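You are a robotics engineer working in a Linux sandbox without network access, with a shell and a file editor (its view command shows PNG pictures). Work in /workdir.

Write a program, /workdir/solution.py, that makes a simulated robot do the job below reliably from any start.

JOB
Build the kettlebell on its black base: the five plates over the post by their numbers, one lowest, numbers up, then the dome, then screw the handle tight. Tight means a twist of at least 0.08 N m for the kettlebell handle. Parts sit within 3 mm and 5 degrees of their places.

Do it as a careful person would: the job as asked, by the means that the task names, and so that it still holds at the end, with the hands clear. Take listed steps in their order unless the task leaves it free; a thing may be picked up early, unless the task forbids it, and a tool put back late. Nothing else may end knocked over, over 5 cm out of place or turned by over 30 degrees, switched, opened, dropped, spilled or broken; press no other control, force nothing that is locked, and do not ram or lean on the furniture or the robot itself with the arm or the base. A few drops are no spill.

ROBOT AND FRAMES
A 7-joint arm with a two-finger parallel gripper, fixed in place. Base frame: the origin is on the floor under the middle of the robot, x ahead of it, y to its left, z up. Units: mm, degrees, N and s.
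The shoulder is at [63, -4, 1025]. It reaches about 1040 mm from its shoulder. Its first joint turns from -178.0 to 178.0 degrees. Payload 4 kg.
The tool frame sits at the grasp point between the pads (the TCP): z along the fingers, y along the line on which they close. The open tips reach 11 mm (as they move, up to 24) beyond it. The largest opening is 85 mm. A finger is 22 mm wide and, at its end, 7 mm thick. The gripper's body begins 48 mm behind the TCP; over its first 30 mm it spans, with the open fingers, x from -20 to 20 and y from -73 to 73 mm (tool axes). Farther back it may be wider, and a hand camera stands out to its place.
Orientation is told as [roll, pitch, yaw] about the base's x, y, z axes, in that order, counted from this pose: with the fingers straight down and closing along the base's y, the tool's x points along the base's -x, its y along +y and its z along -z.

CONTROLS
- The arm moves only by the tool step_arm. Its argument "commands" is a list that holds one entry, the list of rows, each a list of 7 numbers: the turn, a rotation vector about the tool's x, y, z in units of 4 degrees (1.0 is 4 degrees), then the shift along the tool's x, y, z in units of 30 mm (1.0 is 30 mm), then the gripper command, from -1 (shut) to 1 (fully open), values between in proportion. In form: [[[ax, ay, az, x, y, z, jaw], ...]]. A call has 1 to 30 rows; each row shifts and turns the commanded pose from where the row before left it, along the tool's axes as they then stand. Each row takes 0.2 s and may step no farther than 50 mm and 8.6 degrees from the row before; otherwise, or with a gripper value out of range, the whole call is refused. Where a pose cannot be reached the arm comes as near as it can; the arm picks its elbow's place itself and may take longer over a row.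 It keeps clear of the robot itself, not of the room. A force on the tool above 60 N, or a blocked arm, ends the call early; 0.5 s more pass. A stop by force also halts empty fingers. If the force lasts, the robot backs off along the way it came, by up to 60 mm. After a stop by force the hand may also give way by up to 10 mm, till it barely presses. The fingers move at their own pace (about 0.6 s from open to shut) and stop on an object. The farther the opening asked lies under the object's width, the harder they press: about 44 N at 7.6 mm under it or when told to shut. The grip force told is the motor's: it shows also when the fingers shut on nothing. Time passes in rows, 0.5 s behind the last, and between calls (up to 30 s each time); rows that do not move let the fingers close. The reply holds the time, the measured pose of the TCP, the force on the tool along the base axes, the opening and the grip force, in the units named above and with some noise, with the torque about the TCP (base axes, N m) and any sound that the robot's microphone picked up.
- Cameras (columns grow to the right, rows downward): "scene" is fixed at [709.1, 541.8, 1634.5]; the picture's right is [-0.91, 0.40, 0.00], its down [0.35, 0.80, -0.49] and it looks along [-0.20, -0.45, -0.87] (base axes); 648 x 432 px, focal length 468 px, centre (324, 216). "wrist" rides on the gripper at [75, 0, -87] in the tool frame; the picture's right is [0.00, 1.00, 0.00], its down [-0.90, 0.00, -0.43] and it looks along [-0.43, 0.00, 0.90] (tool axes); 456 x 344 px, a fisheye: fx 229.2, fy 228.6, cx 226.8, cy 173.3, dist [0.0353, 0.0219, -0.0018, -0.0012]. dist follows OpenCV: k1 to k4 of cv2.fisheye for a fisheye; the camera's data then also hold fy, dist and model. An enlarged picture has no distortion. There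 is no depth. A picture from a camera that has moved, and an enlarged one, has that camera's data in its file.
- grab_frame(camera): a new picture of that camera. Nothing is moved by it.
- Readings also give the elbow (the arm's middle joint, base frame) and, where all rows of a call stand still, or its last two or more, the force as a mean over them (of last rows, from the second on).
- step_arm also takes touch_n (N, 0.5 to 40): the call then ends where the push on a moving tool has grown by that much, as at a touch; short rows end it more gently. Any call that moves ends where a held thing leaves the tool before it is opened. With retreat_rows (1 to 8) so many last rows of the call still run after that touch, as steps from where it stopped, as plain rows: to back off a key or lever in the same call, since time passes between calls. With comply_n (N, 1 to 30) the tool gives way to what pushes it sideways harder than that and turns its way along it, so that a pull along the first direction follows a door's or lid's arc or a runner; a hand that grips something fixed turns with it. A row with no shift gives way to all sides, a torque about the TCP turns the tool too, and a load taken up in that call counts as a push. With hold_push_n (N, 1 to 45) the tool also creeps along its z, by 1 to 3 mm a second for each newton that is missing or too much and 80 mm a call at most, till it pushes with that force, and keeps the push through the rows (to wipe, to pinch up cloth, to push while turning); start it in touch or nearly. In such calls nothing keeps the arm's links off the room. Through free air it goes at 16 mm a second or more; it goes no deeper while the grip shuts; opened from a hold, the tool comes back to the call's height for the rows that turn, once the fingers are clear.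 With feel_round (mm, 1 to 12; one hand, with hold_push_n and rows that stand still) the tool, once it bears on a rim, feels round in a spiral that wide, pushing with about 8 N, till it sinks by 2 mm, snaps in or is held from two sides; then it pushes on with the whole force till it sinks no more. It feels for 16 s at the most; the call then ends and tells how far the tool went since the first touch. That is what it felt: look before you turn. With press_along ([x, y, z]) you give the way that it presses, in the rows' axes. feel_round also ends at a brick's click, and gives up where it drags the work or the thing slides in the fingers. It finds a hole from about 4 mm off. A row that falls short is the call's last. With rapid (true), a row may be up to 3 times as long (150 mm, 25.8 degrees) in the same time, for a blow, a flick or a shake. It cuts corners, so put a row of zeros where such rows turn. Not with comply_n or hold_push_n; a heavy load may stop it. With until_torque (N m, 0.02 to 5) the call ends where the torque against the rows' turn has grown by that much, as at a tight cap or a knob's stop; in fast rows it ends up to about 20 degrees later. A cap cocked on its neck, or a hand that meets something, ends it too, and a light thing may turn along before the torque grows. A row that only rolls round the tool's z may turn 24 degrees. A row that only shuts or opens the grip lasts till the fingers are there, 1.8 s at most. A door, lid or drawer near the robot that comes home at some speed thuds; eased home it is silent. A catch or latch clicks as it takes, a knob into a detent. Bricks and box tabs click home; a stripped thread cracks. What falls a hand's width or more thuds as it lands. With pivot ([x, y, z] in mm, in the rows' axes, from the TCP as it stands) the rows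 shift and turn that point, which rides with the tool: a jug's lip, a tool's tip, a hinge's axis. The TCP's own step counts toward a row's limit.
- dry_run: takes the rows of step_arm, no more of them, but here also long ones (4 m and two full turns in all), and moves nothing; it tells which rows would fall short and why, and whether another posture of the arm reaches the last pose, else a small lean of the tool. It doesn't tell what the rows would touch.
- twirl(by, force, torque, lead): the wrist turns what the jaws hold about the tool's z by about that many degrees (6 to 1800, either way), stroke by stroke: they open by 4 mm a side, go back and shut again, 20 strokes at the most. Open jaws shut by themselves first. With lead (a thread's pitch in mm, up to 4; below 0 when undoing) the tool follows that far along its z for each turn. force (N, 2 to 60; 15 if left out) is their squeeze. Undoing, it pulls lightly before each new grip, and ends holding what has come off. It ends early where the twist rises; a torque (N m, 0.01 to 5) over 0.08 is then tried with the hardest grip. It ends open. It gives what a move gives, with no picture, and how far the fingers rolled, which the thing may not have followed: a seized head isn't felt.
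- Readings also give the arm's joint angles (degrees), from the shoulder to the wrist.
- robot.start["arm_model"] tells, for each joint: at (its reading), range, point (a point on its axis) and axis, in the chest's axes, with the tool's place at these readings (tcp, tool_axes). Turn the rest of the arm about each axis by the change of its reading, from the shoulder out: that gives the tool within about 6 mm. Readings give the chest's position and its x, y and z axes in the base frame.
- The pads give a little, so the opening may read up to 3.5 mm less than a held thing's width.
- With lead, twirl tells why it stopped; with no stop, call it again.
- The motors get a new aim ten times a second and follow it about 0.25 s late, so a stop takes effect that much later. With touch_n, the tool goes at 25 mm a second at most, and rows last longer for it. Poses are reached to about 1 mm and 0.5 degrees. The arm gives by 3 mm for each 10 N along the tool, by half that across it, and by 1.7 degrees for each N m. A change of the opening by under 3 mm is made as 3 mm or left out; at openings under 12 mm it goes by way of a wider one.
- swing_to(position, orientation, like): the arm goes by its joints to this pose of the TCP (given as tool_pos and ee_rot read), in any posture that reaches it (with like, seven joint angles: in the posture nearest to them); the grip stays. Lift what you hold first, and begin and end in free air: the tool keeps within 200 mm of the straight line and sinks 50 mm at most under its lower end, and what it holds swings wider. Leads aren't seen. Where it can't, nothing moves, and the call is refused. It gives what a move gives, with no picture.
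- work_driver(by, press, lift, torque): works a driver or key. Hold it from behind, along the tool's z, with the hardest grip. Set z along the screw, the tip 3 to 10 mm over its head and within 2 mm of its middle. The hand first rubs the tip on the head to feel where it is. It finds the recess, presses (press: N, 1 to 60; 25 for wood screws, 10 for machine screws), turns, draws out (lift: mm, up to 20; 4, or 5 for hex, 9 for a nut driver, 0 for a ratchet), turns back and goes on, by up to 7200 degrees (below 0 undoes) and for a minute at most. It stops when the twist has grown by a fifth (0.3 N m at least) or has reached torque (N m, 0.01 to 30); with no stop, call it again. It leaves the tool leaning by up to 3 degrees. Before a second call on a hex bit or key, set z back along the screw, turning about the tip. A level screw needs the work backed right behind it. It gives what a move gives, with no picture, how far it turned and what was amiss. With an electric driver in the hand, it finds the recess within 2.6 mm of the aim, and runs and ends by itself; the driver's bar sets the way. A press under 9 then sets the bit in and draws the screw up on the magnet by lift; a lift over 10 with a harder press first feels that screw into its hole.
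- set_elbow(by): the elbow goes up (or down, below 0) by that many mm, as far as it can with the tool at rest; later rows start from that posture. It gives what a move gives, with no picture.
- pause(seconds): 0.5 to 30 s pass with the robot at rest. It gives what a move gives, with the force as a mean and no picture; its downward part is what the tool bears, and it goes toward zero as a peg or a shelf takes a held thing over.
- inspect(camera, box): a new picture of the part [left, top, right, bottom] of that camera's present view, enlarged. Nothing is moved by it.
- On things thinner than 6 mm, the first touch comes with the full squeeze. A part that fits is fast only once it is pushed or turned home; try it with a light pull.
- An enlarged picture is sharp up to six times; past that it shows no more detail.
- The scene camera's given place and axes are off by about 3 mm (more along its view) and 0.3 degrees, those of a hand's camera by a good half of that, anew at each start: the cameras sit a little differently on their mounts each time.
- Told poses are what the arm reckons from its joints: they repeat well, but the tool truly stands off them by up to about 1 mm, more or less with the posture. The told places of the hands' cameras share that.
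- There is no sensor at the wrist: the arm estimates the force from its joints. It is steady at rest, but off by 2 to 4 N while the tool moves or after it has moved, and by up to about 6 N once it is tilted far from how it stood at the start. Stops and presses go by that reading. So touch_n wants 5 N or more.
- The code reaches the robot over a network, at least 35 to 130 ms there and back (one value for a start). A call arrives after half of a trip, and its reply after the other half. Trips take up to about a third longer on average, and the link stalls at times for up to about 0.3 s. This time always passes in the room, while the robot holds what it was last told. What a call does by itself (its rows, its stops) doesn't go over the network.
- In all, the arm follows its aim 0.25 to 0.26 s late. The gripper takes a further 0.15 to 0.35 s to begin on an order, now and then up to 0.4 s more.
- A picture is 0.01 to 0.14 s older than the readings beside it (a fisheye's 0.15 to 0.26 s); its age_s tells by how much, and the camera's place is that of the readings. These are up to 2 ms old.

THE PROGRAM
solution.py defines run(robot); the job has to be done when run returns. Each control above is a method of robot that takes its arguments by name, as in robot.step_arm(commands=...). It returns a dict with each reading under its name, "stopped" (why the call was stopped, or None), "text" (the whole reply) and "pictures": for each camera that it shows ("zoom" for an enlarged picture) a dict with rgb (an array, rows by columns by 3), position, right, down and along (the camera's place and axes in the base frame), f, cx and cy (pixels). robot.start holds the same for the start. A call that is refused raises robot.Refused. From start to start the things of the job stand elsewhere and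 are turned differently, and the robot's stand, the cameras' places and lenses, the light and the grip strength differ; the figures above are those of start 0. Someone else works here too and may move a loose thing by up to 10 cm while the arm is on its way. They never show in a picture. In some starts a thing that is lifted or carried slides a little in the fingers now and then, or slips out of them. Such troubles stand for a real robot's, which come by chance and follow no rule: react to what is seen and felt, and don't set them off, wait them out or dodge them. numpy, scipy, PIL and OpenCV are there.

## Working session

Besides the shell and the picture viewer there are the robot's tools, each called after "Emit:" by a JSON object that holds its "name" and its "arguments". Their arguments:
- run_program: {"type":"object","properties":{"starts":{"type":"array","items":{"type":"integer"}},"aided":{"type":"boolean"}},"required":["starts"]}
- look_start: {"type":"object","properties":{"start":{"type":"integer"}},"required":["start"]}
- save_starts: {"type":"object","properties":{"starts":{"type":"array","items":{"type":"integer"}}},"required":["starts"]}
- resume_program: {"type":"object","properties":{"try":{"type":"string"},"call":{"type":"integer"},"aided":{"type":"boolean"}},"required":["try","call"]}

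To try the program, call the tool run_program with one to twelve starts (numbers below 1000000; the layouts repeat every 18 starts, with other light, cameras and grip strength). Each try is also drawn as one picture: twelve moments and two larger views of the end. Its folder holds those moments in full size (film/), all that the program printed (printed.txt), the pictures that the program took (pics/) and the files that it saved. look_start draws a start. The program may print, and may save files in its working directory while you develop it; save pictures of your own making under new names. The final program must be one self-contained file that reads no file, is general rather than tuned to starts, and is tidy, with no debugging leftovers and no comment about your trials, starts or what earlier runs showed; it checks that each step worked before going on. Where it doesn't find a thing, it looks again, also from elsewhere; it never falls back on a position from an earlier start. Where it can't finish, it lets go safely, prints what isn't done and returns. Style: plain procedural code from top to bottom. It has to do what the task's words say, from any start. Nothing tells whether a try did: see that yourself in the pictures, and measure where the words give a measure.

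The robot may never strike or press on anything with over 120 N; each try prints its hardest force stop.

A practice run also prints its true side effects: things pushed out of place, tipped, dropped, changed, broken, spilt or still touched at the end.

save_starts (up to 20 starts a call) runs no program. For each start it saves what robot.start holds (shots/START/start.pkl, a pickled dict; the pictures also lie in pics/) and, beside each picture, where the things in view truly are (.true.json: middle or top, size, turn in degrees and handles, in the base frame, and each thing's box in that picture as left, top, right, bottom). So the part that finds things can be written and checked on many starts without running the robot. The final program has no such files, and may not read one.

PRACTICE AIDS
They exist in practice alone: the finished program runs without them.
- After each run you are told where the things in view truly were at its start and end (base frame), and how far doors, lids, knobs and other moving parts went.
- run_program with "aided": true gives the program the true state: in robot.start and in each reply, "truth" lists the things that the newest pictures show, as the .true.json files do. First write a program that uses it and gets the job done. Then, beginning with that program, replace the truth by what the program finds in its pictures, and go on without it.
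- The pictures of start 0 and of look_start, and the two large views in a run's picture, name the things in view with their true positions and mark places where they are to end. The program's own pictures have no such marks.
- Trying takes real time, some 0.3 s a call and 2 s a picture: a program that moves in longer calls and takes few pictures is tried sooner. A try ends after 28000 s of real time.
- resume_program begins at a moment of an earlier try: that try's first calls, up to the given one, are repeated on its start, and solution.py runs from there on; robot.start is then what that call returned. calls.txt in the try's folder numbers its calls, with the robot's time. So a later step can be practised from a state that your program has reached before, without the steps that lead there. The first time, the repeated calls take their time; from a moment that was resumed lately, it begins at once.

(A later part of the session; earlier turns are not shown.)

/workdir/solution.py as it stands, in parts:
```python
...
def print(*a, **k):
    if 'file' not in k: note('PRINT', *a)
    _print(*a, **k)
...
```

```bash
cd /workdir; cat dev/final.py; python dev/final.py; wc -l solution.py; awk 'length>120' solution.py; grep -n "note\|truth\|open(\|pickle\|start0\|#" solution.py | cut -c1-150; python -m pyflakes solution.py 2>&1 | head; sed -n 260,470p solution.py
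```

```text
import ast
src=open('/workdir/dev/see.py').read()+open('/workdir/dev/act.py').read()
drop=set()
for n in ast.walk(ast.parse(src)):
    if isinstance(n,ast.Expr) and isinstance(n.value,ast.Call) and getattr(n.value.func,'id','')=='note':
        drop|=set(range(n.lineno,n.end_lineno+1))
out=''.join(l for i,l in enumerate(src.splitlines(True),1) if i not in drop)
assert 'note(' not in out
open('/workdir/solution.py','w').write(out)
1480 solution.py
18:# The parts
37:# The hand, in the tool's axes from the grip point, and the arm's reach from the shoulder to the wrist
46:# The counter: the areas that are searched, the places to look from and the heights that clear the work
53:# The way of working; at LOOKING_LEAN the camera looks straight down through the hole of a held part
65:# ---------------------------------------------------------------- geometry
114:# ---------------------------------------------------------------- outlines of the parts
189:# ---------------------------------------------------------------- pictures
465:# ---------------------------------------------------------------- moving the hand
466:# A hand pose has the tool's axes, and its origin at GRIP_POINT between the fingertips. Its heading is the
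467:# direction in which the camera stands out; its lean is a level vector, as long as the angle of the fingers.
619:# ---------------------------------------------------------------- looking
744:    """With an empty hand over the post: see that the top part sits round the post, and note where that is."""
762:# ---------------------------------------------------------------- picking up
1079:# ---------------------------------------------------------------- plates and dome
1209:# ---------------------------------------------------------------- the handle
1306:    """Open the fingers, note how the handle on the post is turned, and rise above it."""
1378:# ---------------------------------------------------------------- the job
python3.13: No module named pyflakes
            lines = [outline(name, pose, eye, girth) for girth in ((1, 0.3) if name == 'handle' else (1,))]
            lines = np.vstack([np.c_[points - centre, tangents] for points, tangents, _ in lines])
            for x, y, z, tx, ty, tz in lines[np.linspace(0, len(lines) - 1, 80).astype(int)]:
                scale = (eye[2] - corner[2]) / (eye[2] - z)
                dx, dy = xs[None] + x - eye[0], ys[:, None] + y - eye[1]
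                normal = 1j * tx - ty + ((1j * dx - dy) * tz / (eye[2] - z) if abs(tz) > 0.3 else 0)
                col = np.clip(eye[0] + scale * dx - corner[0] + 0.5, 0, field.shape[1] - 1).astype(int)
                row = np.clip(eye[1] + scale * dy - corner[1] + 0.5, 0, field.shape[0] - 1).astype(int)
                score += (field[row, col] * (normal / (np.abs(normal) + 1e-6)) ** 2).real / 80
        for _ in range(6 if poses else 0):
            k, j, i = np.unravel_index(np.argmax(scores), scores.shape)
            found.append((scores[k, j, i], shifted(poses[k], [xs[i], ys[j], 0] - centre)))
            scores[:, np.hypot(xs[None] - xs[i], ys[:, None] - ys[j]) < 12] = -np.inf
    return sorted(found, key=lambda lead: -lead[0])


def edge_strengths(cam, points, along, across, span):
    """Offsets across an outline, and how surely a sharp edge runs along it at each offset (0 to 1)."""
    pixel = np.median(np.linalg.norm(points - cam['position'], axis=1)) / cam['f']
    offsets = np.arange(-span - 5 * pixel, span + 5 * pixel, 0.5 * pixel)
    line = points[:, None] + offsets[:, None] * across[:, None]
    strips = np.array([colours(cam, line + t * along[:, None]) for t in np.linspace(-2.2, 2.2, 7)])
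    slope = np.gradient(strips.mean(0), 0.5 * pixel, axis=1)
    strength = np.linalg.norm(slope - median_filter(slope, (1, 25, 1), mode='nearest'), axis=2)
    slant = np.linalg.norm(strips[4:].mean(0) - strips[:3].mean(0), axis=2) / 2.9
    peak = (strength > np.roll(strength, 1, 1)) & (strength >= np.roll(strength, -1, 1))
    floor = 5 * np.percentile(strength, 40) + 1e-6
    return offsets, peak * strength ** 2 / (strength ** 2 + (1.5 * slant) ** 2 + floor ** 2), max(1.0, 1.2 * pixel)


def fit(cams, name, pose, rise=0.0, lean=0.0, start=4.0):
    """Draw a pose onto the edges in the pictures; returns it and the share of its outline that lies on edges.

    rise (mm) and lean (degrees) tell how far its height and its tilt may be in doubt.
    """
    first, share = pose, 0.0
    doubt = np.array([30, 30, rise, *np.radians([lean, lean, 30])]) + 1e-5
    for spread in [start, start, 0.7 * start, 0.5 * start, 0.35 * start, 0.9, 0.7, 0.5, 0.5]:
        rows, gaps, weights, hits = [], [], [], []
        for cam in cams:
            points, along, across = outline(name, pose, cam['position'])
            seen = in_view(cam, points)
            if seen.mean() < 0.25:
                return pose, 0.0
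            offsets, strength, slack = edge_strengths(cam, points[seen], along[seen], across[seen], 2.5 * spread + 2)
            pull = strength ** 2 * np.exp(-0.5 * (offsets / spread) ** 2)
            total = pull.sum(1)
            gaps.append(pull @ offsets / (total + 1e-9))
            weights.append(total / (total + 0.1))
            hits.append(np.max(strength * (np.abs(offsets) < slack), axis=1))
            rows.append(np.c_[across, np.cross(points - pose[:3, 3], across)][seen])
        rows, gaps, weights = np.vstack(rows), np.concatenate(gaps), np.concatenate(weights)
        share = float(np.mean(np.concatenate(hits)))
        moved = np.r_[pose[:3, 3] - first[:3, 3], Rotation.from_matrix(pose[:3, :3] @ first[:3, :3].T).as_rotvec()]
        prior = spread ** 2 / doubt ** 2
        change = np.linalg.solve((rows.T * weights) @ rows + np.diag(prior), rows.T @ (weights * gaps) - prior * moved)
        pose = pose_of(pose[:3, 3] + change[:3], Rotation.from_rotvec(change[3:]).as_matrix() @ pose[:3, :3])
    return pose, share


def best_fit(cams, name, pose, **doubts):
    """The better of a fit that keeps to near edges and one that reaches farther."""
    return max((fit(cams, name, pose, start=start, **doubts) for start in (1.5, 4.5)), key=lambda found: found[1])


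def read_number(cam, pose):
    """The number printed on a plate, 0 if its upper face is blank, or None."""
    x, y = np.meshgrid(np.arange(-12, 12.1, 0.5), np.arange(16, 46.1, 0.5))
    face = sum(colours(cam, place(pose, np.dstack([side * x, -side * y, np.full(x.shape, PLATE_HEIGHT)])))
               for side in (1, -1)) / 2
    match = {}
    for number, strokes in DIGIT_STROKES.items():
        drawn = np.zeros(x.shape, np.float32)
        cv2.polylines(drawn, [np.int32((np.array(strokes) + [12, -16]) * 2)], False, 1, 7)
        drawn = cv2.GaussianBlur(drawn, (0, 0), 1.5)[2:-2, 2:-2]
        match[number] = np.abs(cv2.matchTemplate(face.sum(2), drawn, cv2.TM_CCOEFF_NORMED)).max()
    number = max(match, key=match.get)
    if match[number] > 0.7:
        return number
    return 0 if face[8:-8, 8:-8].std((0, 1)).max() < 0.1 else None


def resting(name, height=COUNTER):
    """The ways in which a part may rest on a level top."""
    if name == 'handle':
        return [pose_of((height + LYING_HUB_HEIGHT) * Z, turn(X, LYING_TILT)), pose_of(height * Z)]
    return [pose_of(height * Z)]


def lowest_point(name, pose):
    shape = shape_of(name)
    return np.min(place(pose, shape[:, :3] - shape[:, 7:] * Z)[:, 2] - np.abs(shape[:, 6]))


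def highest_point(name, pose):
    shape = shape_of(name)
    return COUNTER + POST_HEIGHT if name == 'base' else np.max(place(pose, shape[:, :3])[:, 2] + np.abs(shape[:, 6]))


def propped(name, rest, tilts, height):
    """Poses tilted from a way of resting, as if the part leant on something, with its lowest point at a height."""
    spins = [0] if name == 'dome' else range(0, 360, 24) if tilt_of(rest) > 1 else range(0, 180, 20)
    poses = [pose_of(np.zeros(3), turn(X, tilt) @ turn(Z, spin) @ rest[:3, :3]) for tilt, spin in product(tilts, spins)]
    return [shifted(pose, (height - lowest_point(name, pose)) * Z) for pose in poses]


def fallen_poses(name, seat):
    """The ways in which a fallen part may lie or lean, on the counter or on a stack with its top at a height."""
    ways = resting(name)
    return (ways + propped(name, ways[0], (14, 30, 46, 62), COUNTER) + resting(name, seat)
            + propped(name, ways[-1], (22,) if name == 'handle' else (50, 66), seat))


def rotation_between(a, b):
    """The least turn that takes one unit vector to another."""
    return turn(unit(np.cross(a, b)), np.degrees(np.arccos(np.clip(a @ b, -1, 1))))


def levelled(name, pose):
    """The nearest pose in which a part rests level on the counter."""
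    ways = resting(name)
    if name == 'handle':
        ways.append(ways[0] @ pose_of(np.zeros(3), turn(Z, 180)))
    rest = max(ways, key=lambda way: way[2, :3] @ pose[2, :3])
    level = pose_of(rest[:3, 3], rotation_between(pose[:3, :3] @ rest[2, :3], Z) @ pose[:3, :3])
    return shifted(level, (middle_of(name, pose) - middle_of(name, level)) * [1, 1, 0])


def lies_level(name, pose):
    level = levelled(name, pose)
    return level[2, :3] @ pose[2, :3] > np.cos(np.radians(5)) and abs(level[2, 3] - pose[2, 3]) < 5


def middle_of(name, pose):
    return place(pose, (50 if name == 'handle' else 5) * Z)


def looks_right(cam, name, pose):
    """Whether the surface inside an outline is that of the part: by its number, or else by its colour."""
    number = name in PLATE_RADIUS and read_number(cam, pose)
    if number:
        return number == name
    ring = np.array(arc(75, 0) + arc(100, 0)) + [*middle_of(name, pose)[:2], COUNTER]
    tube = [(side * x, 0, z) for x, z in HANDLE_LINE for side in (1, -1)]
    body = place(pose, {'handle': tube, 'dome': arc(36, 6), 'base': arc(36, BASE_HEIGHT)}.get(name, arc(44, 10)))
    body, ring = body[in_view(cam, body)], ring[in_view(cam, ring)]
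    if len(body) < 4 or len(ring) < 4:
        return False
    contrast = colours(cam, body[None])[0] - np.percentile(colours(cam, ring[None])[0], 70, axis=0)
    tint = contrast @ [direction(angle) for angle in (0, 120, 240)]
    shade, vivid = contrast.mean(1), np.linalg.norm(tint, axis=1)
    if name in PLATE_RADIUS:
        hue = bearing(np.median(tint, axis=0))
        nearest = min(PLATE_HUE, key=lambda other: abs(wrap(hue - PLATE_HUE[other])))
        return name == nearest and np.percentile(vivid, 25) > 0.3
    if name == 'handle':
        return np.median(vivid) < 0.58 and np.median(shade) > -0.95
    return np.percentile(vivid, 70) < 0.4 and np.percentile(shade, 70) < -0.7


def likely_poses(cam, name, rests, low, high):
    return [lead for lead in rough_poses(cam, name, rests, low, high) if looks_right(cam, name, lead[1])]


def spot(cam, name, rests, low, high, loose=False):
    """The best fit of a part between two corners in one picture, and its share; (None, 0) if it isn't there."""
    best = None, 0.0
    for _, pose in (likely_poses if loose else rough_poses)(cam, name, rests, low, high)[:12 if loose else 6]:
        pose, share = fit([cam], name, pose, rise=8 if loose else 0.3, lean=8 * loose)
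        if share > best[1] and looks_right(cam, name, pose):
            best = pose, share
        if best[1] > 0.8:
            break
    return best


def find_tip(cam, middle, held=None):
    """The middle of the post's bright tip near a point at its height, or None.

    With held (name and pose of a part in the hand) it is sought through that part's hole.
    """
    x, y = np.meshgrid(*[np.arange(-20, 20.1, 0.25)] * 2)
    points = middle + np.dstack([x, y, 0 * x])
    window = np.hypot(x, y) < 8.5
    if held:
        to_part = np.linalg.inv(held[1])
        eye, local = place(to_part, cam['position']), place(to_part, points)
        window = np.ones(x.shape, bool)
        for level in (0, DOME_HEIGHT) if held[0] == 'dome' else (1.5, 8.5):
            crossing = eye + (local - eye) * ((level - eye[2]) / (local[..., 2:] - eye[2]))
            window &= np.linalg.norm(crossing[..., :2], axis=2) < 6.3
    if window.sum() < 600:
        return None
    shine = np.exp(colours(cam, points).min(2))
    shine = np.minimum(shine, np.percentile(shine[window], 60 if held else 90))
    shine = (shine - shine[window].mean()) * window
    disc = (np.hypot(x, y) < 5.1)[60:-60, 60:-60].astype(np.float32)
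    overlap = cv2.filter2D(window.astype(np.float32), -1, disc).clip(0, window.sum())
    match = cv2.filter2D(shine.astype(np.float32), -1, disc) / np.sqrt(
        (overlap * (1 - overlap / window.sum()) + 1) * np.sum(shine ** 2) + 1e-9)
    match[overlap < 150] = 0
    best = np.unravel_index(np.argmax(match), match.shape)
    return points[best] if match[best] > (0.53 if held else 0.7) else None


# ---------------------------------------------------------------- moving the hand
# A hand pose has the tool's axes, and its origin at GRIP_POINT between the fingertips. Its heading is the
# direction in which the camera stands out; its lean is a level vector, as long as the angle of the fingers.

def hand_axes(heading, lean):
    """The tool's axes for a heading and a lean."""
```

```bash
cd /workdir; python - <<'E'
import ast
src=open('solution.py').read(); t=ast.parse(src)
loads={n.id for n in ast.walk(t) if isinstance(n,ast.Name) and isinstance(n.ctx,ast.Load)}
for n in t.body:
    if isinstance(n,(ast.FunctionDef,ast.ClassDef)) and n.name not in loads: print('unused def',n.name)
    if isinstance(n,ast.Assign):
        for m in ast.walk(n):
            if isinstance(m,ast.Name) and isinstance(m.ctx,ast.Store) and m.id not in loads: print('unused const',m.id)
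    if isinstance(n,(ast.Import,ast.ImportFrom)):
        for a in n.names:
            if (a.asname or a.name) not in loads: print('unused import',a.name)
    if isinstance(n,ast.FunctionDef):
        st={m.id for m in ast.walk(n) if isinstance(m,ast.Name) and isinstance(m.ctx,ast.Store)}|{a.arg for a in n.args.args}
        ld={m.id for m in ast.walk(n) if isinstance(m,ast.Name) and isinstance(m.ctx,ast.Load)}
        if st-ld-{'_'}: print(n.name,st-ld-{'_'})
E
python -c "import solution"; md5sum solution.py
```

```text
rough_poses {'score'}
e8c5d301c45c530cc2722d5525ce70bd  solution.py
```

Emit:
{"name": "run_program", "arguments": {"starts": [200,201,202,203,204,205,206,207,208]}}

```text
start 200: the program ran to its end; ended at 638 s after 373 calls; force stops 0; side effects: none; picture: runs/043_start200/film.png
truly, at the start (base frame, mm): kettlebell base middle [697.0, 101.0, 816.0], turned 12.0 degrees; red weight plate middle [553.0, 33.0, 765.0], turned -101.0 degrees; orange weight plate middle [551.0, 325.0, 765.0], turned 87.0 degrees; yellow weight plate middle [527.0, -158.0, 765.0], turned 33.0 degrees; green weight plate middle [704.0, 288.0, 765.0], turned -136.0 degrees; blue weight plate middle [547.0, 186.0, 765.0], turned 112.0 degrees; kettlebell dome middle [731.0, -25.0, 773.0], turned -84.0 degrees; kettlebell handle middle [713.0, -178.0, 776.0], turned 88.0 degrees; top left drawer unit drawer middle [689.0, 150.0, 648.0], slid to 0.0 (shut 0.0, open 455.0)
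truly, at the end (base frame, mm): red weight plate middle [698.0, 101.0, 787.0], turned -83.0 degrees; orange weight plate middle [698.0, 102.0, 797.0], turned 98.0 degrees; yellow weight plate middle [698.0, 101.0, 807.0], turned 99.0 degrees; green weight plate middle [697.0, 101.0, 817.0], turned -82.0 degrees; blue weight plate middle [697.0, 101.0, 827.0], turned 98.0 degrees; kettlebell dome middle [698.0, 101.0, 845.0], turned -73.0 degrees; kettlebell handle middle [697.0, 101.0, 911.0], turned -173.0 degrees
truly, parts that move: top left drawer unit drawer slides from 0 (shut) to 455 (open) mm: 0 at the start, 0 to 0 on the way, 0 at the end; second left drawer unit drawer slides from 0 (shut) to 455 (open) mm: 0 at the start, 0 to 0 on the way, 0 at the end; dial turns from 0 (shut) to 355 (open) degrees: 0 at the start, 0 to 0 on the way, 0 at the end; third left drawer unit drawer slides from 0 (shut) to 455 (open) mm: 0 at the start, 0 to 0 on the way, 0 at the end
stack plate 1: the part slipped out of the fingers
stack plate 3: the part slipped out of the fingers
The kettlebell is built.

start 201: the program ran to its end; ended at 663 s after 405 calls; force stops 0; side effects: none; picture: runs/043_start201/film.png
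truly, at the start (base frame, mm): kettlebell base middle [668.0, 101.0, 816.0], turned -64.0 degrees; red weight plate middle [518.0, -20.0, 765.0], turned 98.0 degrees; orange weight plate middle [498.0, 305.0, 765.0], turned -142.0 degrees; yellow weight plate middle [498.0, -235.0, 765.0], turned -75.0 degrees; green weight plate middle [664.0, 260.0, 765.0], turned -118.0 degrees; blue weight plate middle [460.0, 117.0, 765.0], turned 81.0 degrees; kettlebell dome middle [695.0, -50.0, 773.0], turned -74.0 degrees; kettlebell handle middle [659.0, -238.0, 776.0], turned 160.0 degrees; used paper cup middle [720.0, -480.0, 799.0], turned -70.0 degrees; sponge middle [790.0, -310.0, 776.0]
truly, at the end (base frame, mm): kettlebell base middle [667.0, 102.0, 816.0], turned -65.0 degrees; red weight plate middle [668.0, 102.0, 787.0], turned 99.0 degrees; orange weight plate middle [666.0, 101.0, 797.0], turned -81.0 degrees; yellow weight plate middle [667.0, 102.0, 807.0], turned -82.0 degrees; green weight plate middle [666.0, 101.0, 817.0], turned -82.0 degrees; blue weight plate middle [667.0, 102.0, 827.0], turned 98.0 degrees; kettlebell dome middle [666.0, 102.0, 845.0], turned -33.0 degrees; kettlebell handle middle [667.0, 102.0, 911.0], turned 142.0 degrees
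truly, parts that move: top left drawer unit drawer slides from 0 (shut) to 455 (open) mm: 0 at the start, 0 to 0 on the way, 0 at the end; second left drawer unit drawer slides from 0 (shut) to 455 (open) mm: 0 at the start, 0 to 0 on the way, 0 at the end; third left drawer unit drawer slides from 0 (shut) to 455 (open) mm: 0 at the start, 0 to 0 on the way, 0 at the end; spray bottle trigger turns from 0 (shut) to 20 (open) degrees: -0 at the start, -0 to -0 on the way, -0 at the end
stack plate 2: 2 is not under the fingers
stack plate 3: the part slipped out of the fingers
start the handle on its thread: the part slipped out of the fingers
The kettlebell is built.

start 202: the program ran to its end; ended at 575 s after 329 calls; force stops 0; side effects: none; picture: runs/043_start202/film.png
truly, at the start (base frame, mm): kettlebell base middle [736.0, 74.0, 816.0], turned 162.0 degrees; red weight plate middle [535.0, 18.0, 765.0], turned 0.0 degrees; orange weight plate middle [565.0, 286.0, 765.0], turned -90.0 degrees; yellow weight plate middle [577.0, -246.0, 765.0], turned -138.0 degrees; green weight plate middle [716.0, 271.0, 765.0], turned 115.0 degrees; blue weight plate middle [552.0, 157.0, 765.0], turned -177.0 degrees; kettlebell dome middle [666.0, -89.0, 773.0], turned -86.0 degrees; kettlebell handle middle [788.0, -190.0, 776.0], turned -19.0 degrees
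truly, at the end (base frame, mm): kettlebell base middle [735.0, 74.0, 816.0], turned 161.0 degrees; red weight plate middle [736.0, 73.0, 787.0], turned -84.0 degrees; orange weight plate middle [735.0, 73.0, 797.0], turned -84.0 degrees; yellow weight plate middle [736.0, 73.0, 807.0], turned -84.0 degrees; green weight plate middle [736.0, 75.0, 817.0], turned 96.0 degrees; blue weight plate middle [735.0, 74.0, 827.0], turned 96.0 degrees; kettlebell dome middle [735.0, 75.0, 845.0], turned -67.0 degrees; kettlebell handle middle [735.0, 74.0, 911.0], turned 4.0 degrees
truly, parts that move: top left drawer unit drawer slides from 0 (shut) to 455 (open) mm: 0 at the start, 0 to 0 on the way, 0 at the end; second left drawer unit drawer slides from 0 (shut) to 455 (open) mm: 0 at the start, 0 to 0 on the way, 0 at the end; third left drawer unit drawer slides from 0 (shut) to 455 (open) mm: 0 at the start, 0 to 0 on the way, 0 at the end; left counter cupboard door turns from 0 (shut) to 108 (open) degrees: 0 at the start, 0 to 0 on the way, 0 at the end
The kettlebell is built.

start 203: the program ran to its end; ended at 597 s after 342 calls; force stops 0; side effects: none; picture: runs/043_start203/film.png
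truly, at the start (base frame, mm): kettlebell base middle [637.0, 139.0, 816.0], turned -91.0 degrees; red weight plate middle [481.0, 63.0, 765.0], turned 0.0 degrees; orange weight plate middle [536.0, 381.0, 765.0], turned -103.0 degrees; yellow weight plate middle [518.0, -148.0, 765.0], turned -105.0 degrees; green weight plate middle [688.0, 266.0, 765.0], turned 10.0 degrees; blue weight plate middle [502.0, 227.0, 765.0], turned 54.0 degrees; kettlebell dome middle [610.0, -2.0, 773.0], turned -90.0 degrees; kettlebell handle middle [674.0, -146.0, 776.0], turned 93.0 degrees
truly, at the end (base frame, mm): red weight plate middle [637.0, 139.0, 787.0], turned -77.0 degrees; orange weight plate middle [637.0, 139.0, 797.0], turned -77.0 degrees; yellow weight plate middle [637.0, 138.0, 807.0], turned -77.0 degrees; green weight plate middle [636.0, 138.0, 817.0], turned 103.0 degrees; blue weight plate middle [637.0, 139.0, 827.0], turned 103.0 degrees; kettlebell dome middle [637.0, 139.0, 845.0], turned -77.0 degrees; kettlebell handle middle [637.0, 139.0, 911.0], turned -179.0 degrees
truly, parts that move: top left drawer unit drawer slides from 0 (shut) to 455 (open) mm: 0 at the start, 0 to 0 on the way, 0 at the end; second left drawer unit drawer slides from 0 (shut) to 455 (open) mm: 0 at the start, 0 to 0 on the way, 0 at the end; third left drawer unit drawer slides from 0 (shut) to 455 (open) mm: 0 at the start, 0 to 0 on the way, 0 at the end; left counter cupboard door turns from 0 (shut) to 108 (open) degrees: 0 at the start, 0 to 0 on the way, 0 at the end; spray bottle trigger turns from 0 (shut) to 20 (open) degrees: -0 at the start, -0 to -0 on the way, -0 at the end
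stack plate 1: 1 is not under the fingers
The kettlebell is built.

start 204: the program ran to its end; ended at 553 s after 305 calls; force stops 0; side effects: none; picture: runs/043_start204/film.png
truly, at the start (base frame, mm): kettlebell base middle [579.0, 184.0, 816.0], turned 77.0 degrees; red weight plate middle [472.0, 31.0, 765.0], turned -68.0 degrees; orange weight plate middle [459.0, 367.0, 765.0], turned -115.0 degrees; yellow weight plate middle [446.0, -188.0, 765.0], turned -97.0 degrees; green weight plate middle [620.0, 337.0, 765.0], turned 165.0 degrees; blue weight plate middle [434.0, 215.0, 765.0], turned 163.0 degrees; kettlebell dome middle [641.0, 0.0, 773.0], turned -95.0 degrees; kettlebell handle middle [600.0, -177.0, 776.0], turned -171.0 degrees
truly, at the end (base frame, mm): kettlebell base middle [579.0, 184.0, 816.0], turned 76.0 degrees; red weight plate middle [579.0, 184.0, 787.0], turned -71.0 degrees; orange weight plate middle [578.0, 184.0, 797.0], turned -71.0 degrees; yellow weight plate middle [578.0, 184.0, 807.0], turned -71.0 degrees; green weight plate middle [579.0, 184.0, 817.0], turned 109.0 degrees; blue weight plate middle [579.0, 184.0, 827.0], turned 109.0 degrees; kettlebell dome middle [578.0, 184.0, 845.0], turned -76.0 degrees; kettlebell handle middle [579.0, 184.0, 911.0], turned -163.0 degrees
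truly, parts that move: top left drawer unit drawer slides from 0 (shut) to 455 (open) mm: 0 at the start, 0 to 0 on the way, 0 at the end; second left drawer unit drawer slides from 0 (shut) to 455 (open) mm: 0 at the start, 0 to 0 on the way, 0 at the end; dial turns from 0 (shut) to 355 (open) degrees: 0 at the start, 0 to 0 on the way, 0 at the end; third left drawer unit drawer slides from 0 (shut) to 455 (open) mm: 0 at the start, 0 to 0 on the way, 0 at the end; left counter cupboard door turns from 0 (shut) to 108 (open) degrees: 0 at the start, 0 to 0 on the way, 0 at the end
The kettlebell is built.

start 205: the program ran to its end; ended at 578 s after 332 calls; force stops 0; side effects: none; picture: runs/043_start205/film.png
truly, at the start (base frame, mm): kettlebell base middle [712.0, 103.0, 816.0], turned 96.0 degrees; red weight plate middle [527.0, -17.0, 765.0], turned 138.0 degrees; orange weight plate middle [545.0, 311.0, 765.0], turned -101.0 degrees; yellow weight plate middle [525.0, -203.0, 765.0], turned -147.0 degrees; green weight plate middle [725.0, 255.0, 765.0], turned 110.0 degrees; blue weight plate middle [543.0, 158.0, 765.0], turned 55.0 degrees; kettlebell dome middle [680.0, -64.0, 773.0], turned -97.0 degrees; kettlebell handle middle [689.0, -176.0, 776.0], turned -12.0 degrees
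truly, at the end (base frame, mm): kettlebell base middle [711.0, 103.0, 816.0], turned 95.0 degrees; red weight plate middle [712.0, 103.0, 787.0], turned 98.0 degrees; orange weight plate middle [711.0, 102.0, 797.0], turned -82.0 degrees; yellow weight plate middle [712.0, 103.0, 807.0], turned -81.0 degrees; green weight plate middle [711.0, 103.0, 817.0], turned 98.0 degrees; blue weight plate middle [711.0, 102.0, 827.0], turned 99.0 degrees; kettlebell dome middle [711.0, 102.0, 845.0], turned -83.0 degrees; kettlebell handle middle [711.0, 103.0, 911.0], turned 7.0 degrees
truly, parts that move: top left drawer unit drawer slides from 0 (shut) to 455 (open) mm: 0 at the start, 0 to 0 on the way, 0 at the end; second left drawer unit drawer slides from 0 (shut) to 455 (open) mm: 0 at the start, 0 to 0 on the way, 0 at the end; third left drawer unit drawer slides from 0 (shut) to 455 (open) mm: 0 at the start, 0 to 0 on the way, 0 at the end
The kettlebell is built.

start 206: the program ran to its end; ended at 752 s after 428 calls; force stops 0; side effects: none; picture: runs/043_start206/film.png
truly, at the start (base frame, mm): kettlebell base middle [632.0, 142.0, 816.0], turned -88.0 degrees; red weight plate middle [502.0, -11.0, 765.0], turned -139.0 degrees; orange weight plate middle [484.0, 354.0, 765.0], turned -79.0 degrees; yellow weight plate middle [493.0, -189.0, 765.0], turned -173.0 degrees; green weight plate middle [655.0, 322.0, 765.0], turned 30.0 degrees; blue weight plate middle [485.0, 138.0, 765.0], turned -165.0 degrees; kettlebell dome middle [670.0, -6.0, 773.0], turned 28.0 degrees; kettlebell handle middle [667.0, -176.0, 776.0], turned 9.0 degrees
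truly, at the end (base frame, mm): red weight plate middle [633.0, 141.0, 787.0], turned -76.0 degrees; orange weight plate middle [633.0, 142.0, 797.0], turned -77.0 degrees; yellow weight plate middle [633.0, 141.0, 807.0], turned -77.0 degrees; green weight plate middle [633.0, 142.0, 817.0], turned 103.0 degrees; blue weight plate middle [633.0, 142.0, 827.0], turned 103.0 degrees; kettlebell dome middle [633.0, 142.0, 845.0], turned 85.0 degrees; kettlebell handle middle [633.0, 142.0, 911.0], turned 12.0 degrees
truly, parts that move: top left drawer unit drawer slides from 0 (shut) to 455 (open) mm: 0 at the start, 0 to 0 on the way, 0 at the end; second left drawer unit drawer slides from 0 (shut) to 455 (open) mm: 0 at the start, 0 to 0 on the way, 0 at the end; dial turns from 0 (shut) to 355 (open) degrees: 0 at the start, 0 to 0 on the way, 0 at the end; third left drawer unit drawer slides from 0 (shut) to 455 (open) mm: 0 at the start, 0 to 0 on the way, 0 at the end; left counter cupboard door turns from 0 (shut) to 108 (open) degrees: 0 at the start, 0 to 0 on the way, 0 at the end
stack plate 2: it found no way there; nothing moved
stack plate 3: the part slipped out of the fingers
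stack plate 4: the part slipped out of the fingers
start the handle on its thread: the part slipped out of the fingers
The kettlebell is built.

start 207: the program ran to its end; ended at 598 s after 332 calls; force stops 0; side effects: none; picture: runs/043_start207/film.png
truly, at the start (base frame, mm): kettlebell base middle [624.0, 80.0, 816.0], turned -79.0 degrees; red weight plate middle [553.0, -65.0, 765.0], turned -26.0 degrees; orange weight plate middle [528.0, 308.0, 765.0], turned 18.0 degrees; yellow weight plate middle [481.0, -251.0, 765.0], turned -173.0 degrees; green weight plate middle [692.0, 226.0, 765.0], turned -174.0 degrees; blue weight plate middle [490.0, 85.0, 765.0], turned -84.0 degrees; kettlebell dome middle [746.0, -119.0, 773.0], turned -4.0 degrees; kettlebell handle middle [641.0, -252.0, 776.0], turned -49.0 degrees
truly, at the end (base frame, mm): kettlebell base middle [625.0, 80.0, 816.0], turned -80.0 degrees; red weight plate middle [625.0, 80.0, 787.0], turned -82.0 degrees; orange weight plate middle [624.0, 81.0, 797.0], turned -82.0 degrees; yellow weight plate middle [625.0, 80.0, 807.0], turned -83.0 degrees; green weight plate middle [625.0, 80.0, 817.0], turned 98.0 degrees; blue weight plate middle [625.0, 79.0, 827.0], turned -83.0 degrees; kettlebell dome middle [625.0, 80.0, 845.0], turned 9.0 degrees; kettlebell handle middle [625.0, 80.0, 911.0], turned 5.0 degrees
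truly, parts that move: top left drawer unit drawer slides from 0 (shut) to 455 (open) mm: 0 at the start, 0 to 0 on the way, 0 at the end; second left drawer unit drawer slides from 0 (shut) to 455 (open) mm: 0 at the start, 0 to 0 on the way, 0 at the end; third left drawer unit drawer slides from 0 (shut) to 455 (open) mm: 0 at the start, 0 to 0 on the way, 0 at the end; left counter cupboard door turns from 0 (shut) to 108 (open) degrees: 0 at the start, 0 to 0 on the way, 0 at the end
The kettlebell is built.

start 208: the program ran to its end; ended at 647 s after 363 calls; force stops 0; side effects: none; picture: runs/043_start208/film.png
truly, at the start (base frame, mm): kettlebell base middle [681.0, 183.0, 816.0], turned -153.0 degrees; red weight plate middle [511.0, 75.0, 765.0], turned -96.0 degrees; orange weight plate middle [528.0, 395.0, 765.0], turned 36.0 degrees; yellow weight plate middle [505.0, -154.0, 765.0], turned 139.0 degrees; green weight plate middle [694.0, 343.0, 765.0], turned -83.0 degrees; blue weight plate middle [484.0, 224.0, 765.0], turned -91.0 degrees; kettlebell dome middle [650.0, 27.0, 773.0], turned 157.0 degrees; kettlebell handle middle [742.0, -112.0, 813.0], turned 0.0 degrees; top left drawer unit drawer middle [639.0, 200.0, 648.0], slid to 0.0 (shut 0.0, open 455.0)
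truly, at the end (base frame, mm): kettlebell base middle [680.0, 183.0, 816.0], turned -154.0 degrees; red weight plate middle [681.0, 184.0, 787.0], turned -75.0 degrees; orange weight plate middle [681.0, 184.0, 797.0], turned -75.0 degrees; yellow weight plate middle [680.0, 183.0, 807.0], turned 105.0 degrees; green weight plate middle [681.0, 183.0, 817.0], turned -74.0 degrees; blue weight plate middle [681.0, 184.0, 827.0], turned -78.0 degrees; kettlebell dome middle [680.0, 183.0, 845.0], turned 170.0 degrees; kettlebell handle middle [680.0, 183.0, 911.0], turned 12.0 degrees
truly, parts that move: top left drawer unit drawer slides from 0 (shut) to 455 (open) mm: 0 at the start, 0 to 0 on the way, 0 at the end; second left drawer unit drawer slides from 0 (shut) to 455 (open) mm: 0 at the start, 0 to 0 on the way, 0 at the end; third left drawer unit drawer slides from 0 (shut) to 455 (open) mm: 0 at the start, 0 to 0 on the way, 0 at the end; left counter cupboard door turns from 0 (shut) to 108 (open) degrees: 0 at the start, 0 to 0 on the way, 0 at the end
stack plate 4: the part slipped out of the fingers
The kettlebell is built.
```

Emit:
{"name": "run_program", "arguments": {"starts": [209,210,211,212,213,214,215,216,217]}}

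```text
start 209: the program ran to its end; ended at 626 s after 343 calls; force stops 0; side effects: none; picture: runs/044_start209/film.png
truly, at the start (base frame, mm): kettlebell base middle [616.0, 135.0, 816.0], turned -101.0 degrees; red weight plate middle [449.0, 54.0, 765.0], turned 32.0 degrees; orange weight plate middle [441.0, 325.0, 765.0], turned -97.0 degrees; yellow weight plate middle [465.0, -151.0, 765.0], turned -139.0 degrees; green weight plate middle [645.0, 322.0, 765.0], turned 5.0 degrees; blue weight plate middle [434.0, 196.0, 765.0], turned -92.0 degrees; kettlebell dome middle [635.0, -4.0, 773.0], turned -88.0 degrees; kettlebell handle middle [647.0, -133.0, 776.0], turned 2.0 degrees; kitchen timer middle [842.0, 182.0, 1177.0], turned -90.0 degrees; dial middle [842.0, 182.0, 1208.0], turned to 0.0 degrees (shut 0.0, open 355.0)
truly, at the end (base frame, mm): kettlebell base middle [616.0, 134.0, 816.0], turned -102.0 degrees; red weight plate middle [617.0, 134.0, 787.0], turned 103.0 degrees; orange weight plate middle [616.0, 134.0, 797.0], turned -78.0 degrees; yellow weight plate middle [616.0, 134.0, 807.0], turned -77.0 degrees; green weight plate middle [617.0, 134.0, 817.0], turned -77.0 degrees; blue weight plate middle [617.0, 134.0, 827.0], turned -78.0 degrees; kettlebell dome middle [616.0, 134.0, 845.0], turned -75.0 degrees; kettlebell handle middle [616.0, 134.0, 911.0], turned -26.0 degrees
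truly, parts that move: dial turns from 0 (shut) to 355 (open) degrees: 0 at the start, 0 to 0 on the way, 0 at the end; top left drawer unit drawer slides from 0 (shut) to 455 (open) mm: 0 at the start, 0 to 0 on the way, 0 at the end; second left drawer unit drawer slides from 0 (shut) to 455 (open) mm: 0 at the start, 0 to 0 on the way, 0 at the end; third left drawer unit drawer slides from 0 (shut) to 455 (open) mm: 0 at the start, 0 to 0 on the way, 0 at the end; spray bottle trigger turns from 0 (shut) to 20 (open) degrees: -0 at the start, -0 to -0 on the way, -0 at the end
The kettlebell is built.

start 210: the program ran to its end; ended at 653 s after 360 calls; force stops 0; side effects: none; picture: runs/044_start210/film.png
truly, at the start (base frame, mm): kettlebell base middle [598.0, 200.0, 816.0], turned -88.0 degrees; red weight plate middle [484.0, 73.0, 765.0], turned -86.0 degrees; orange weight plate middle [445.0, 354.0, 765.0], turned 103.0 degrees; yellow weight plate middle [450.0, -100.0, 765.0], turned 173.0 degrees; green weight plate middle [610.0, 344.0, 765.0], turned 76.0 degrees; blue weight plate middle [460.0, 211.0, 765.0], turned 173.0 degrees; kettlebell dome middle [625.0, 54.0, 773.0], turned 174.0 degrees; kettlebell handle middle [601.0, -93.0, 776.0], turned 108.0 degrees; sponge middle [740.0, -210.0, 776.0]; used paper cup middle [670.0, -380.0, 799.0], turned -70.0 degrees
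truly, at the end (base frame, mm): kettlebell base middle [598.0, 200.0, 816.0], turned -89.0 degrees; red weight plate middle [597.0, 201.0, 787.0], turned -70.0 degrees; orange weight plate middle [598.0, 200.0, 797.0], turned 111.0 degrees; yellow weight plate middle [597.0, 200.0, 807.0], turned -70.0 degrees; green weight plate middle [598.0, 200.0, 817.0], turned 109.0 degrees; blue weight plate middle [598.0, 200.0, 827.0], turned -71.0 degrees; kettlebell dome middle [597.0, 200.0, 845.0], turned -172.0 degrees; kettlebell handle middle [598.0, 200.0, 911.0], turned -165.0 degrees
truly, parts that move: top left drawer unit drawer slides from 0 (shut) to 455 (open) mm: 0 at the start, 0 to 0 on the way, 0 at the end; second left drawer unit drawer slides from 0 (shut) to 455 (open) mm: 0 at the start, 0 to 0 on the way, 0 at the end; third left drawer unit drawer slides from 0 (shut) to 455 (open) mm: 0 at the start, 0 to 0 on the way, 0 at the end; spray bottle trigger turns from 0 (shut) to 20 (open) degrees: -0 at the start, -0 to -0 on the way, -0 at the end
stack plate 2: 2 is not under the fingers
stack plate 5: the part slipped out of the fingers
stack plate 5: stopped in row 3: the arm was blocked (forearm on something outside); the commanded pose is now the measured one
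The kettlebell is built.

start 211: the program ran to its end; ended at 547 s after 328 calls; force stops 0; side effects: none; picture: runs/044_start211/film.png
truly, at the start (base frame, mm): kettlebell base middle [686.0, 75.0, 816.0], turned -96.0 degrees; red weight plate middle [506.0, 3.0, 765.0], turned 95.0 degrees; orange weight plate middle [555.0, 299.0, 765.0], turned -85.0 degrees; yellow weight plate middle [534.0, -238.0, 765.0], turned -46.0 degrees; green weight plate middle [709.0, 256.0, 765.0], turned 80.0 degrees; blue weight plate middle [550.0, 156.0, 765.0], turned 81.0 degrees; kettlebell dome middle [657.0, -41.0, 773.0], turned 1.0 degrees; kettlebell handle middle [710.0, -219.0, 776.0], turned 47.0 degrees
truly, at the end (base frame, mm): kettlebell base middle [686.0, 74.0, 816.0], turned -97.0 degrees; red weight plate middle [686.0, 74.0, 787.0], turned 96.0 degrees; orange weight plate middle [686.0, 74.0, 797.0], turned -84.0 degrees; yellow weight plate middle [686.0, 74.0, 807.0], turned -83.0 degrees; green weight plate middle [686.0, 74.0, 817.0], turned 96.0 degrees; blue weight plate middle [687.0, 74.0, 827.0], turned 96.0 degrees; kettlebell dome middle [687.0, 75.0, 845.0], turned 6.0 degrees; kettlebell handle middle [686.0, 74.0, 911.0], turned 4.0 degrees
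truly, parts that move: top left drawer unit drawer slides from 0 (shut) to 455 (open) mm: 0 at the start, 0 to 0 on the way, 0 at the end; second left drawer unit drawer slides from 0 (shut) to 455 (open) mm: 0 at the start, 0 to 0 on the way, 0 at the end; dial turns from 0 (shut) to 355 (open) degrees: 0 at the start, 0 to 0 on the way, 0 at the end; third left drawer unit drawer slides from 0 (shut) to 455 (open) mm: 0 at the start, 0 to 0 on the way, 0 at the end; left counter cupboard door turns from 0 (shut) to 108 (open) degrees: 0 at the start, 0 to 0 on the way, 0 at the end
put on the dome: the part slipped out of the fingers
The kettlebell is built.

start 212: the program ran to its end; ended at 637 s after 372 calls; force stops 0; side effects: none; picture: runs/044_start212/film.png
truly, at the start (base frame, mm): kettlebell base middle [730.0, 87.0, 816.0], turned 121.0 degrees; red weight plate middle [546.0, -64.0, 765.0], turned -104.0 degrees; orange weight plate middle [532.0, 307.0, 765.0], turned -97.0 degrees; yellow weight plate middle [565.0, -252.0, 765.0], turned -17.0 degrees; green weight plate middle [696.0, 255.0, 765.0], turned 21.0 degrees; blue weight plate middle [542.0, 96.0, 765.0], turned -84.0 degrees; kettlebell dome middle [719.0, -59.0, 773.0], turned -10.0 degrees; kettlebell handle middle [726.0, -170.0, 776.0], turned -160.0 degrees; top left drawer unit drawer middle [689.0, 100.0, 648.0], slid to 0.0 (shut 0.0, open 455.0)
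truly, at the end (base frame, mm): kettlebell base middle [730.0, 86.0, 816.0], turned 121.0 degrees; red weight plate middle [729.0, 86.0, 787.0], turned -85.0 degrees; orange weight plate middle [730.0, 86.0, 797.0], turned -84.0 degrees; yellow weight plate middle [729.0, 86.0, 807.0], turned 97.0 degrees; green weight plate middle [729.0, 86.0, 817.0], turned -83.0 degrees; blue weight plate middle [730.0, 86.0, 827.0], turned -84.0 degrees; kettlebell dome middle [729.0, 86.0, 845.0], turned 6.0 degrees; kettlebell handle middle [730.0, 86.0, 911.0], turned -176.0 degrees
truly, parts that move: top left drawer unit drawer slides from 0 (shut) to 455 (open) mm: 0 at the start, 0 to 0 on the way, 0 at the end; second left drawer unit drawer slides from 0 (shut) to 455 (open) mm: 0 at the start, 0 to 0 on the way, 0 at the end; third left drawer unit drawer slides from 0 (shut) to 455 (open) mm: 0 at the start, 0 to 0 on the way, 0 at the end; left counter cupboard door turns from 0 (shut) to 108 (open) degrees: 0 at the start, 0 to 0 on the way, 0 at the end
stack plate 4: the part slipped out of the fingers
stack plate 4: the part slipped out of the fingers
The kettlebell is built.

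start 213: the program ran to its end; ended at 583 s after 328 calls; force stops 0; side effects: none; picture: runs/044_start213/film.png
truly, at the start (base frame, mm): kettlebell base middle [687.0, 166.0, 816.0], turned 20.0 degrees; red weight plate middle [530.0, 66.0, 765.0], turned 99.0 degrees; orange weight plate middle [485.0, 350.0, 765.0], turned -93.0 degrees; yellow weight plate middle [503.0, -99.0, 765.0], turned -38.0 degrees; green weight plate middle [622.0, 304.0, 765.0], turned -93.0 degrees; blue weight plate middle [479.0, 226.0, 765.0], turned 3.0 degrees; kettlebell dome middle [680.0, 37.0, 773.0], turned -92.0 degrees; kettlebell handle middle [676.0, -101.0, 776.0], turned 165.0 degrees; top left drawer unit drawer middle [639.0, 200.0, 648.0], slid to 0.0 (shut 0.0, open 455.0); kitchen timer middle [892.0, 232.0, 1177.0], turned -90.0 degrees; dial middle [892.0, 232.0, 1208.0], turned to 0.0 degrees (shut 0.0, open 355.0)
truly, at the end (base frame, mm): kettlebell base middle [687.0, 165.0, 816.0], turned 19.0 degrees; red weight plate middle [688.0, 166.0, 787.0], turned 103.0 degrees; orange weight plate middle [687.0, 165.0, 797.0], turned -76.0 degrees; yellow weight plate middle [687.0, 165.0, 807.0], turned -76.0 degrees; green weight plate middle [687.0, 165.0, 817.0], turned -80.0 degrees; blue weight plate middle [687.0, 165.0, 827.0], turned -76.0 degrees; kettlebell dome middle [686.0, 166.0, 845.0], turned -82.0 degrees; kettlebell handle middle [687.0, 165.0, 911.0], turned -171.0 degrees
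truly, parts that move: top left drawer unit drawer slides from 0 (shut) to 455 (open) mm: 0 at the start, 0 to 0 on the way, 0 at the end; dial turns from 0 (shut) to 355 (open) degrees: 0 at the start, 0 to 0 on the way, 0 at the end; second left drawer unit drawer slides from 0 (shut) to 455 (open) mm: 0 at the start, 0 to 0 on the way, 0 at the end; third left drawer unit drawer slides from 0 (shut) to 455 (open) mm: 0 at the start, 0 to 0 on the way, 0 at the end; spray bottle trigger turns from 0 (shut) to 20 (open) degrees: -0 at the start, -0 to -0 on the way, -0 at the end
The kettlebell is built.

start 214: the program ran to its end; ended at 578 s after 327 calls; force stops 0; side effects: none; picture: runs/044_start214/film.png
truly, at the start (base frame, mm): kettlebell base middle [675.0, 175.0, 816.0], turned -87.0 degrees; red weight plate middle [510.0, 70.0, 765.0], turned -26.0 degrees; orange weight plate middle [485.0, 397.0, 765.0], turned -156.0 degrees; yellow weight plate middle [478.0, -142.0, 765.0], turned -143.0 degrees; green weight plate middle [670.0, 361.0, 765.0], turned -68.0 degrees; blue weight plate middle [509.0, 212.0, 765.0], turned 4.0 degrees; kettlebell dome middle [661.0, 26.0, 773.0], turned 120.0 degrees; kettlebell handle middle [646.0, -136.0, 776.0], turned -170.0 degrees
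truly, at the end (base frame, mm): red weight plate middle [674.0, 175.0, 787.0], turned -75.0 degrees; orange weight plate middle [674.0, 173.0, 797.0], turned 105.0 degrees; yellow weight plate middle [674.0, 173.0, 807.0], turned -74.0 degrees; green weight plate middle [673.0, 174.0, 817.0], turned -75.0 degrees; blue weight plate middle [673.0, 174.0, 827.0], turned -75.0 degrees; kettlebell dome middle [673.0, 174.0, 845.0], turned 132.0 degrees; kettlebell handle middle [674.0, 174.0, 911.0], turned 82.0 degrees
truly, parts that move: top left drawer unit drawer slides from 0 (shut) to 455 (open) mm: 0 at the start, 0 to 0 on the way, 0 at the end; second left drawer unit drawer slides from 0 (shut) to 455 (open) mm: 0 at the start, 0 to 0 on the way, 0 at the end; third left drawer unit drawer slides from 0 (shut) to 455 (open) mm: 0 at the start, 0 to 0 on the way, 0 at the end; left counter cupboard door turns from 0 (shut) to 108 (open) degrees: 0 at the start, 0 to 0 on the way, 0 at the end
stack plate 2: 2 is not under the fingers
The kettlebell is built.

start 215: the program ran to its end; ended at 610 s after 347 calls; force stops 0; side effects: none; picture: runs/044_start215/film.png
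truly, at the start (base frame, mm): kettlebell base middle [714.0, 180.0, 816.0], turned -84.0 degrees; red weight plate middle [544.0, 78.0, 765.0], turned -123.0 degrees; orange weight plate middle [565.0, 409.0, 765.0], turned 72.0 degrees; yellow weight plate middle [529.0, -140.0, 765.0], turned -93.0 degrees; green weight plate middle [729.0, 348.0, 765.0], turned -99.0 degrees; blue weight plate middle [552.0, 252.0, 765.0], turned -77.0 degrees; kettlebell dome middle [718.0, 46.0, 773.0], turned -113.0 degrees; kettlebell handle middle [689.0, -129.0, 776.0], turned 117.0 degrees
truly, at the end (base frame, mm): kettlebell base middle [714.0, 179.0, 816.0], turned -85.0 degrees; red weight plate middle [714.0, 179.0, 787.0], turned -75.0 degrees; orange weight plate middle [715.0, 179.0, 797.0], turned 106.0 degrees; yellow weight plate middle [714.0, 179.0, 807.0], turned -76.0 degrees; green weight plate middle [714.0, 179.0, 817.0], turned -76.0 degrees; blue weight plate middle [714.0, 179.0, 827.0], turned -76.0 degrees; kettlebell dome middle [714.0, 179.0, 845.0], turned -102.0 degrees; kettlebell handle middle [714.0, 179.0, 911.0], turned -170.0 degrees
truly, parts that move: top left drawer unit drawer slides from 0 (shut) to 455 (open) mm: 0 at the start, 0 to 0 on the way, 0 at the end; second left drawer unit drawer slides from 0 (shut) to 455 (open) mm: 0 at the start, 0 to 0 on the way, 0 at the end; third left drawer unit drawer slides from 0 (shut) to 455 (open) mm: 0 at the start, 0 to 0 on the way, 0 at the end; left counter cupboard door turns from 0 (shut) to 108 (open) degrees: 0 at the start, 0 to 0 on the way, 0 at the end; spray bottle trigger turns from 0 (shut) to 20 (open) degrees: -0 at the start, -0 to -0 on the way, -0 at the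 end
stack plate 2: the part slipped out of the fingers
The kettlebell is built.

start 216: the program ran to its end; ended at 589 s after 347 calls; force stops 0; side effects: none; picture: runs/044_start216/film.png
truly, at the start (base frame, mm): kettlebell base middle [674.0, 41.0, 816.0], turned 17.0 degrees; red weight plate middle [540.0, -15.0, 765.0], turned -79.0 degrees; orange weight plate middle [535.0, 317.0, 765.0], turned -15.0 degrees; yellow weight plate middle [550.0, -184.0, 765.0], turned -102.0 degrees; green weight plate middle [681.0, 318.0, 765.0], turned 94.0 degrees; blue weight plate middle [625.0, 182.0, 765.0], turned 1.0 degrees; kettlebell dome middle [687.0, -85.0, 773.0], turned -179.0 degrees; kettlebell handle middle [759.0, -201.0, 776.0], turned 159.0 degrees
truly, at the end (base frame, mm): kettlebell base middle [673.0, 41.0, 816.0], turned 16.0 degrees; red weight plate middle [673.0, 42.0, 787.0], turned -87.0 degrees; orange weight plate middle [673.0, 42.0, 797.0], turned -87.0 degrees; yellow weight plate middle [673.0, 41.0, 807.0], turned -87.0 degrees; green weight plate middle [672.0, 41.0, 817.0], turned 93.0 degrees; blue weight plate middle [673.0, 42.0, 827.0], turned -87.0 degrees; kettlebell dome middle [673.0, 41.0, 845.0], turned -177.0 degrees; kettlebell handle middle [673.0, 41.0, 911.0], turned -177.0 degrees
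truly, parts that move: top left drawer unit drawer slides from 0 (shut) to 455 (open) mm: 0 at the start, 0 to 0 on the way, 0 at the end; second left drawer unit drawer slides from 0 (shut) to 455 (open) mm: 0 at the start, 0 to 0 on the way, 0 at the end; dial turns from 0 (shut) to 355 (open) degrees: 0 at the start, 0 to 0 on the way, 0 at the end; third left drawer unit drawer slides from 0 (shut) to 455 (open) mm: 0 at the start, 0 to 0 on the way, 0 at the end
stack plate 3: the part slipped out of the fingers
stack plate 3: 3 is not under the fingers
The kettlebell is built.

start 217: the program ran to its end; ended at 547 s after 322 calls; force stops 0; side effects: none; picture: runs/044_start217/film.png
truly, at the start (base frame, mm): kettlebell base middle [638.0, 78.0, 816.0], turned 77.0 degrees; red weight plate middle [452.0, -105.0, 765.0], turned -121.0 degrees; orange weight plate middle [396.0, 262.0, 765.0], turned -102.0 degrees; yellow weight plate middle [458.0, -270.0, 765.0], turned -104.0 degrees; green weight plate middle [602.0, 242.0, 765.0], turned 66.0 degrees; blue weight plate middle [439.0, 91.0, 765.0], turned -59.0 degrees; kettlebell dome middle [605.0, -140.0, 773.0], turned -73.0 degrees; kettlebell handle middle [615.0, -227.0, 776.0], turned -170.0 degrees
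truly, at the end (base frame, mm): kettlebell base middle [638.0, 77.0, 816.0], turned 76.0 degrees; red weight plate middle [637.0, 77.0, 787.0], turned -84.0 degrees; orange weight plate middle [638.0, 77.0, 797.0], turned -84.0 degrees; yellow weight plate middle [638.0, 77.0, 807.0], turned -84.0 degrees; green weight plate middle [637.0, 77.0, 817.0], turned 96.0 degrees; blue weight plate middle [638.0, 77.0, 827.0], turned -85.0 degrees; kettlebell dome middle [637.0, 77.0, 845.0], turned -52.0 degrees; kettlebell handle middle [638.0, 77.0, 911.0], turned -177.0 degrees
truly, parts that move: top left drawer unit drawer slides from 0 (shut) to 455 (open) mm: 0 at the start, 0 to 0 on the way, 0 at the end
The kettlebell is built.
```

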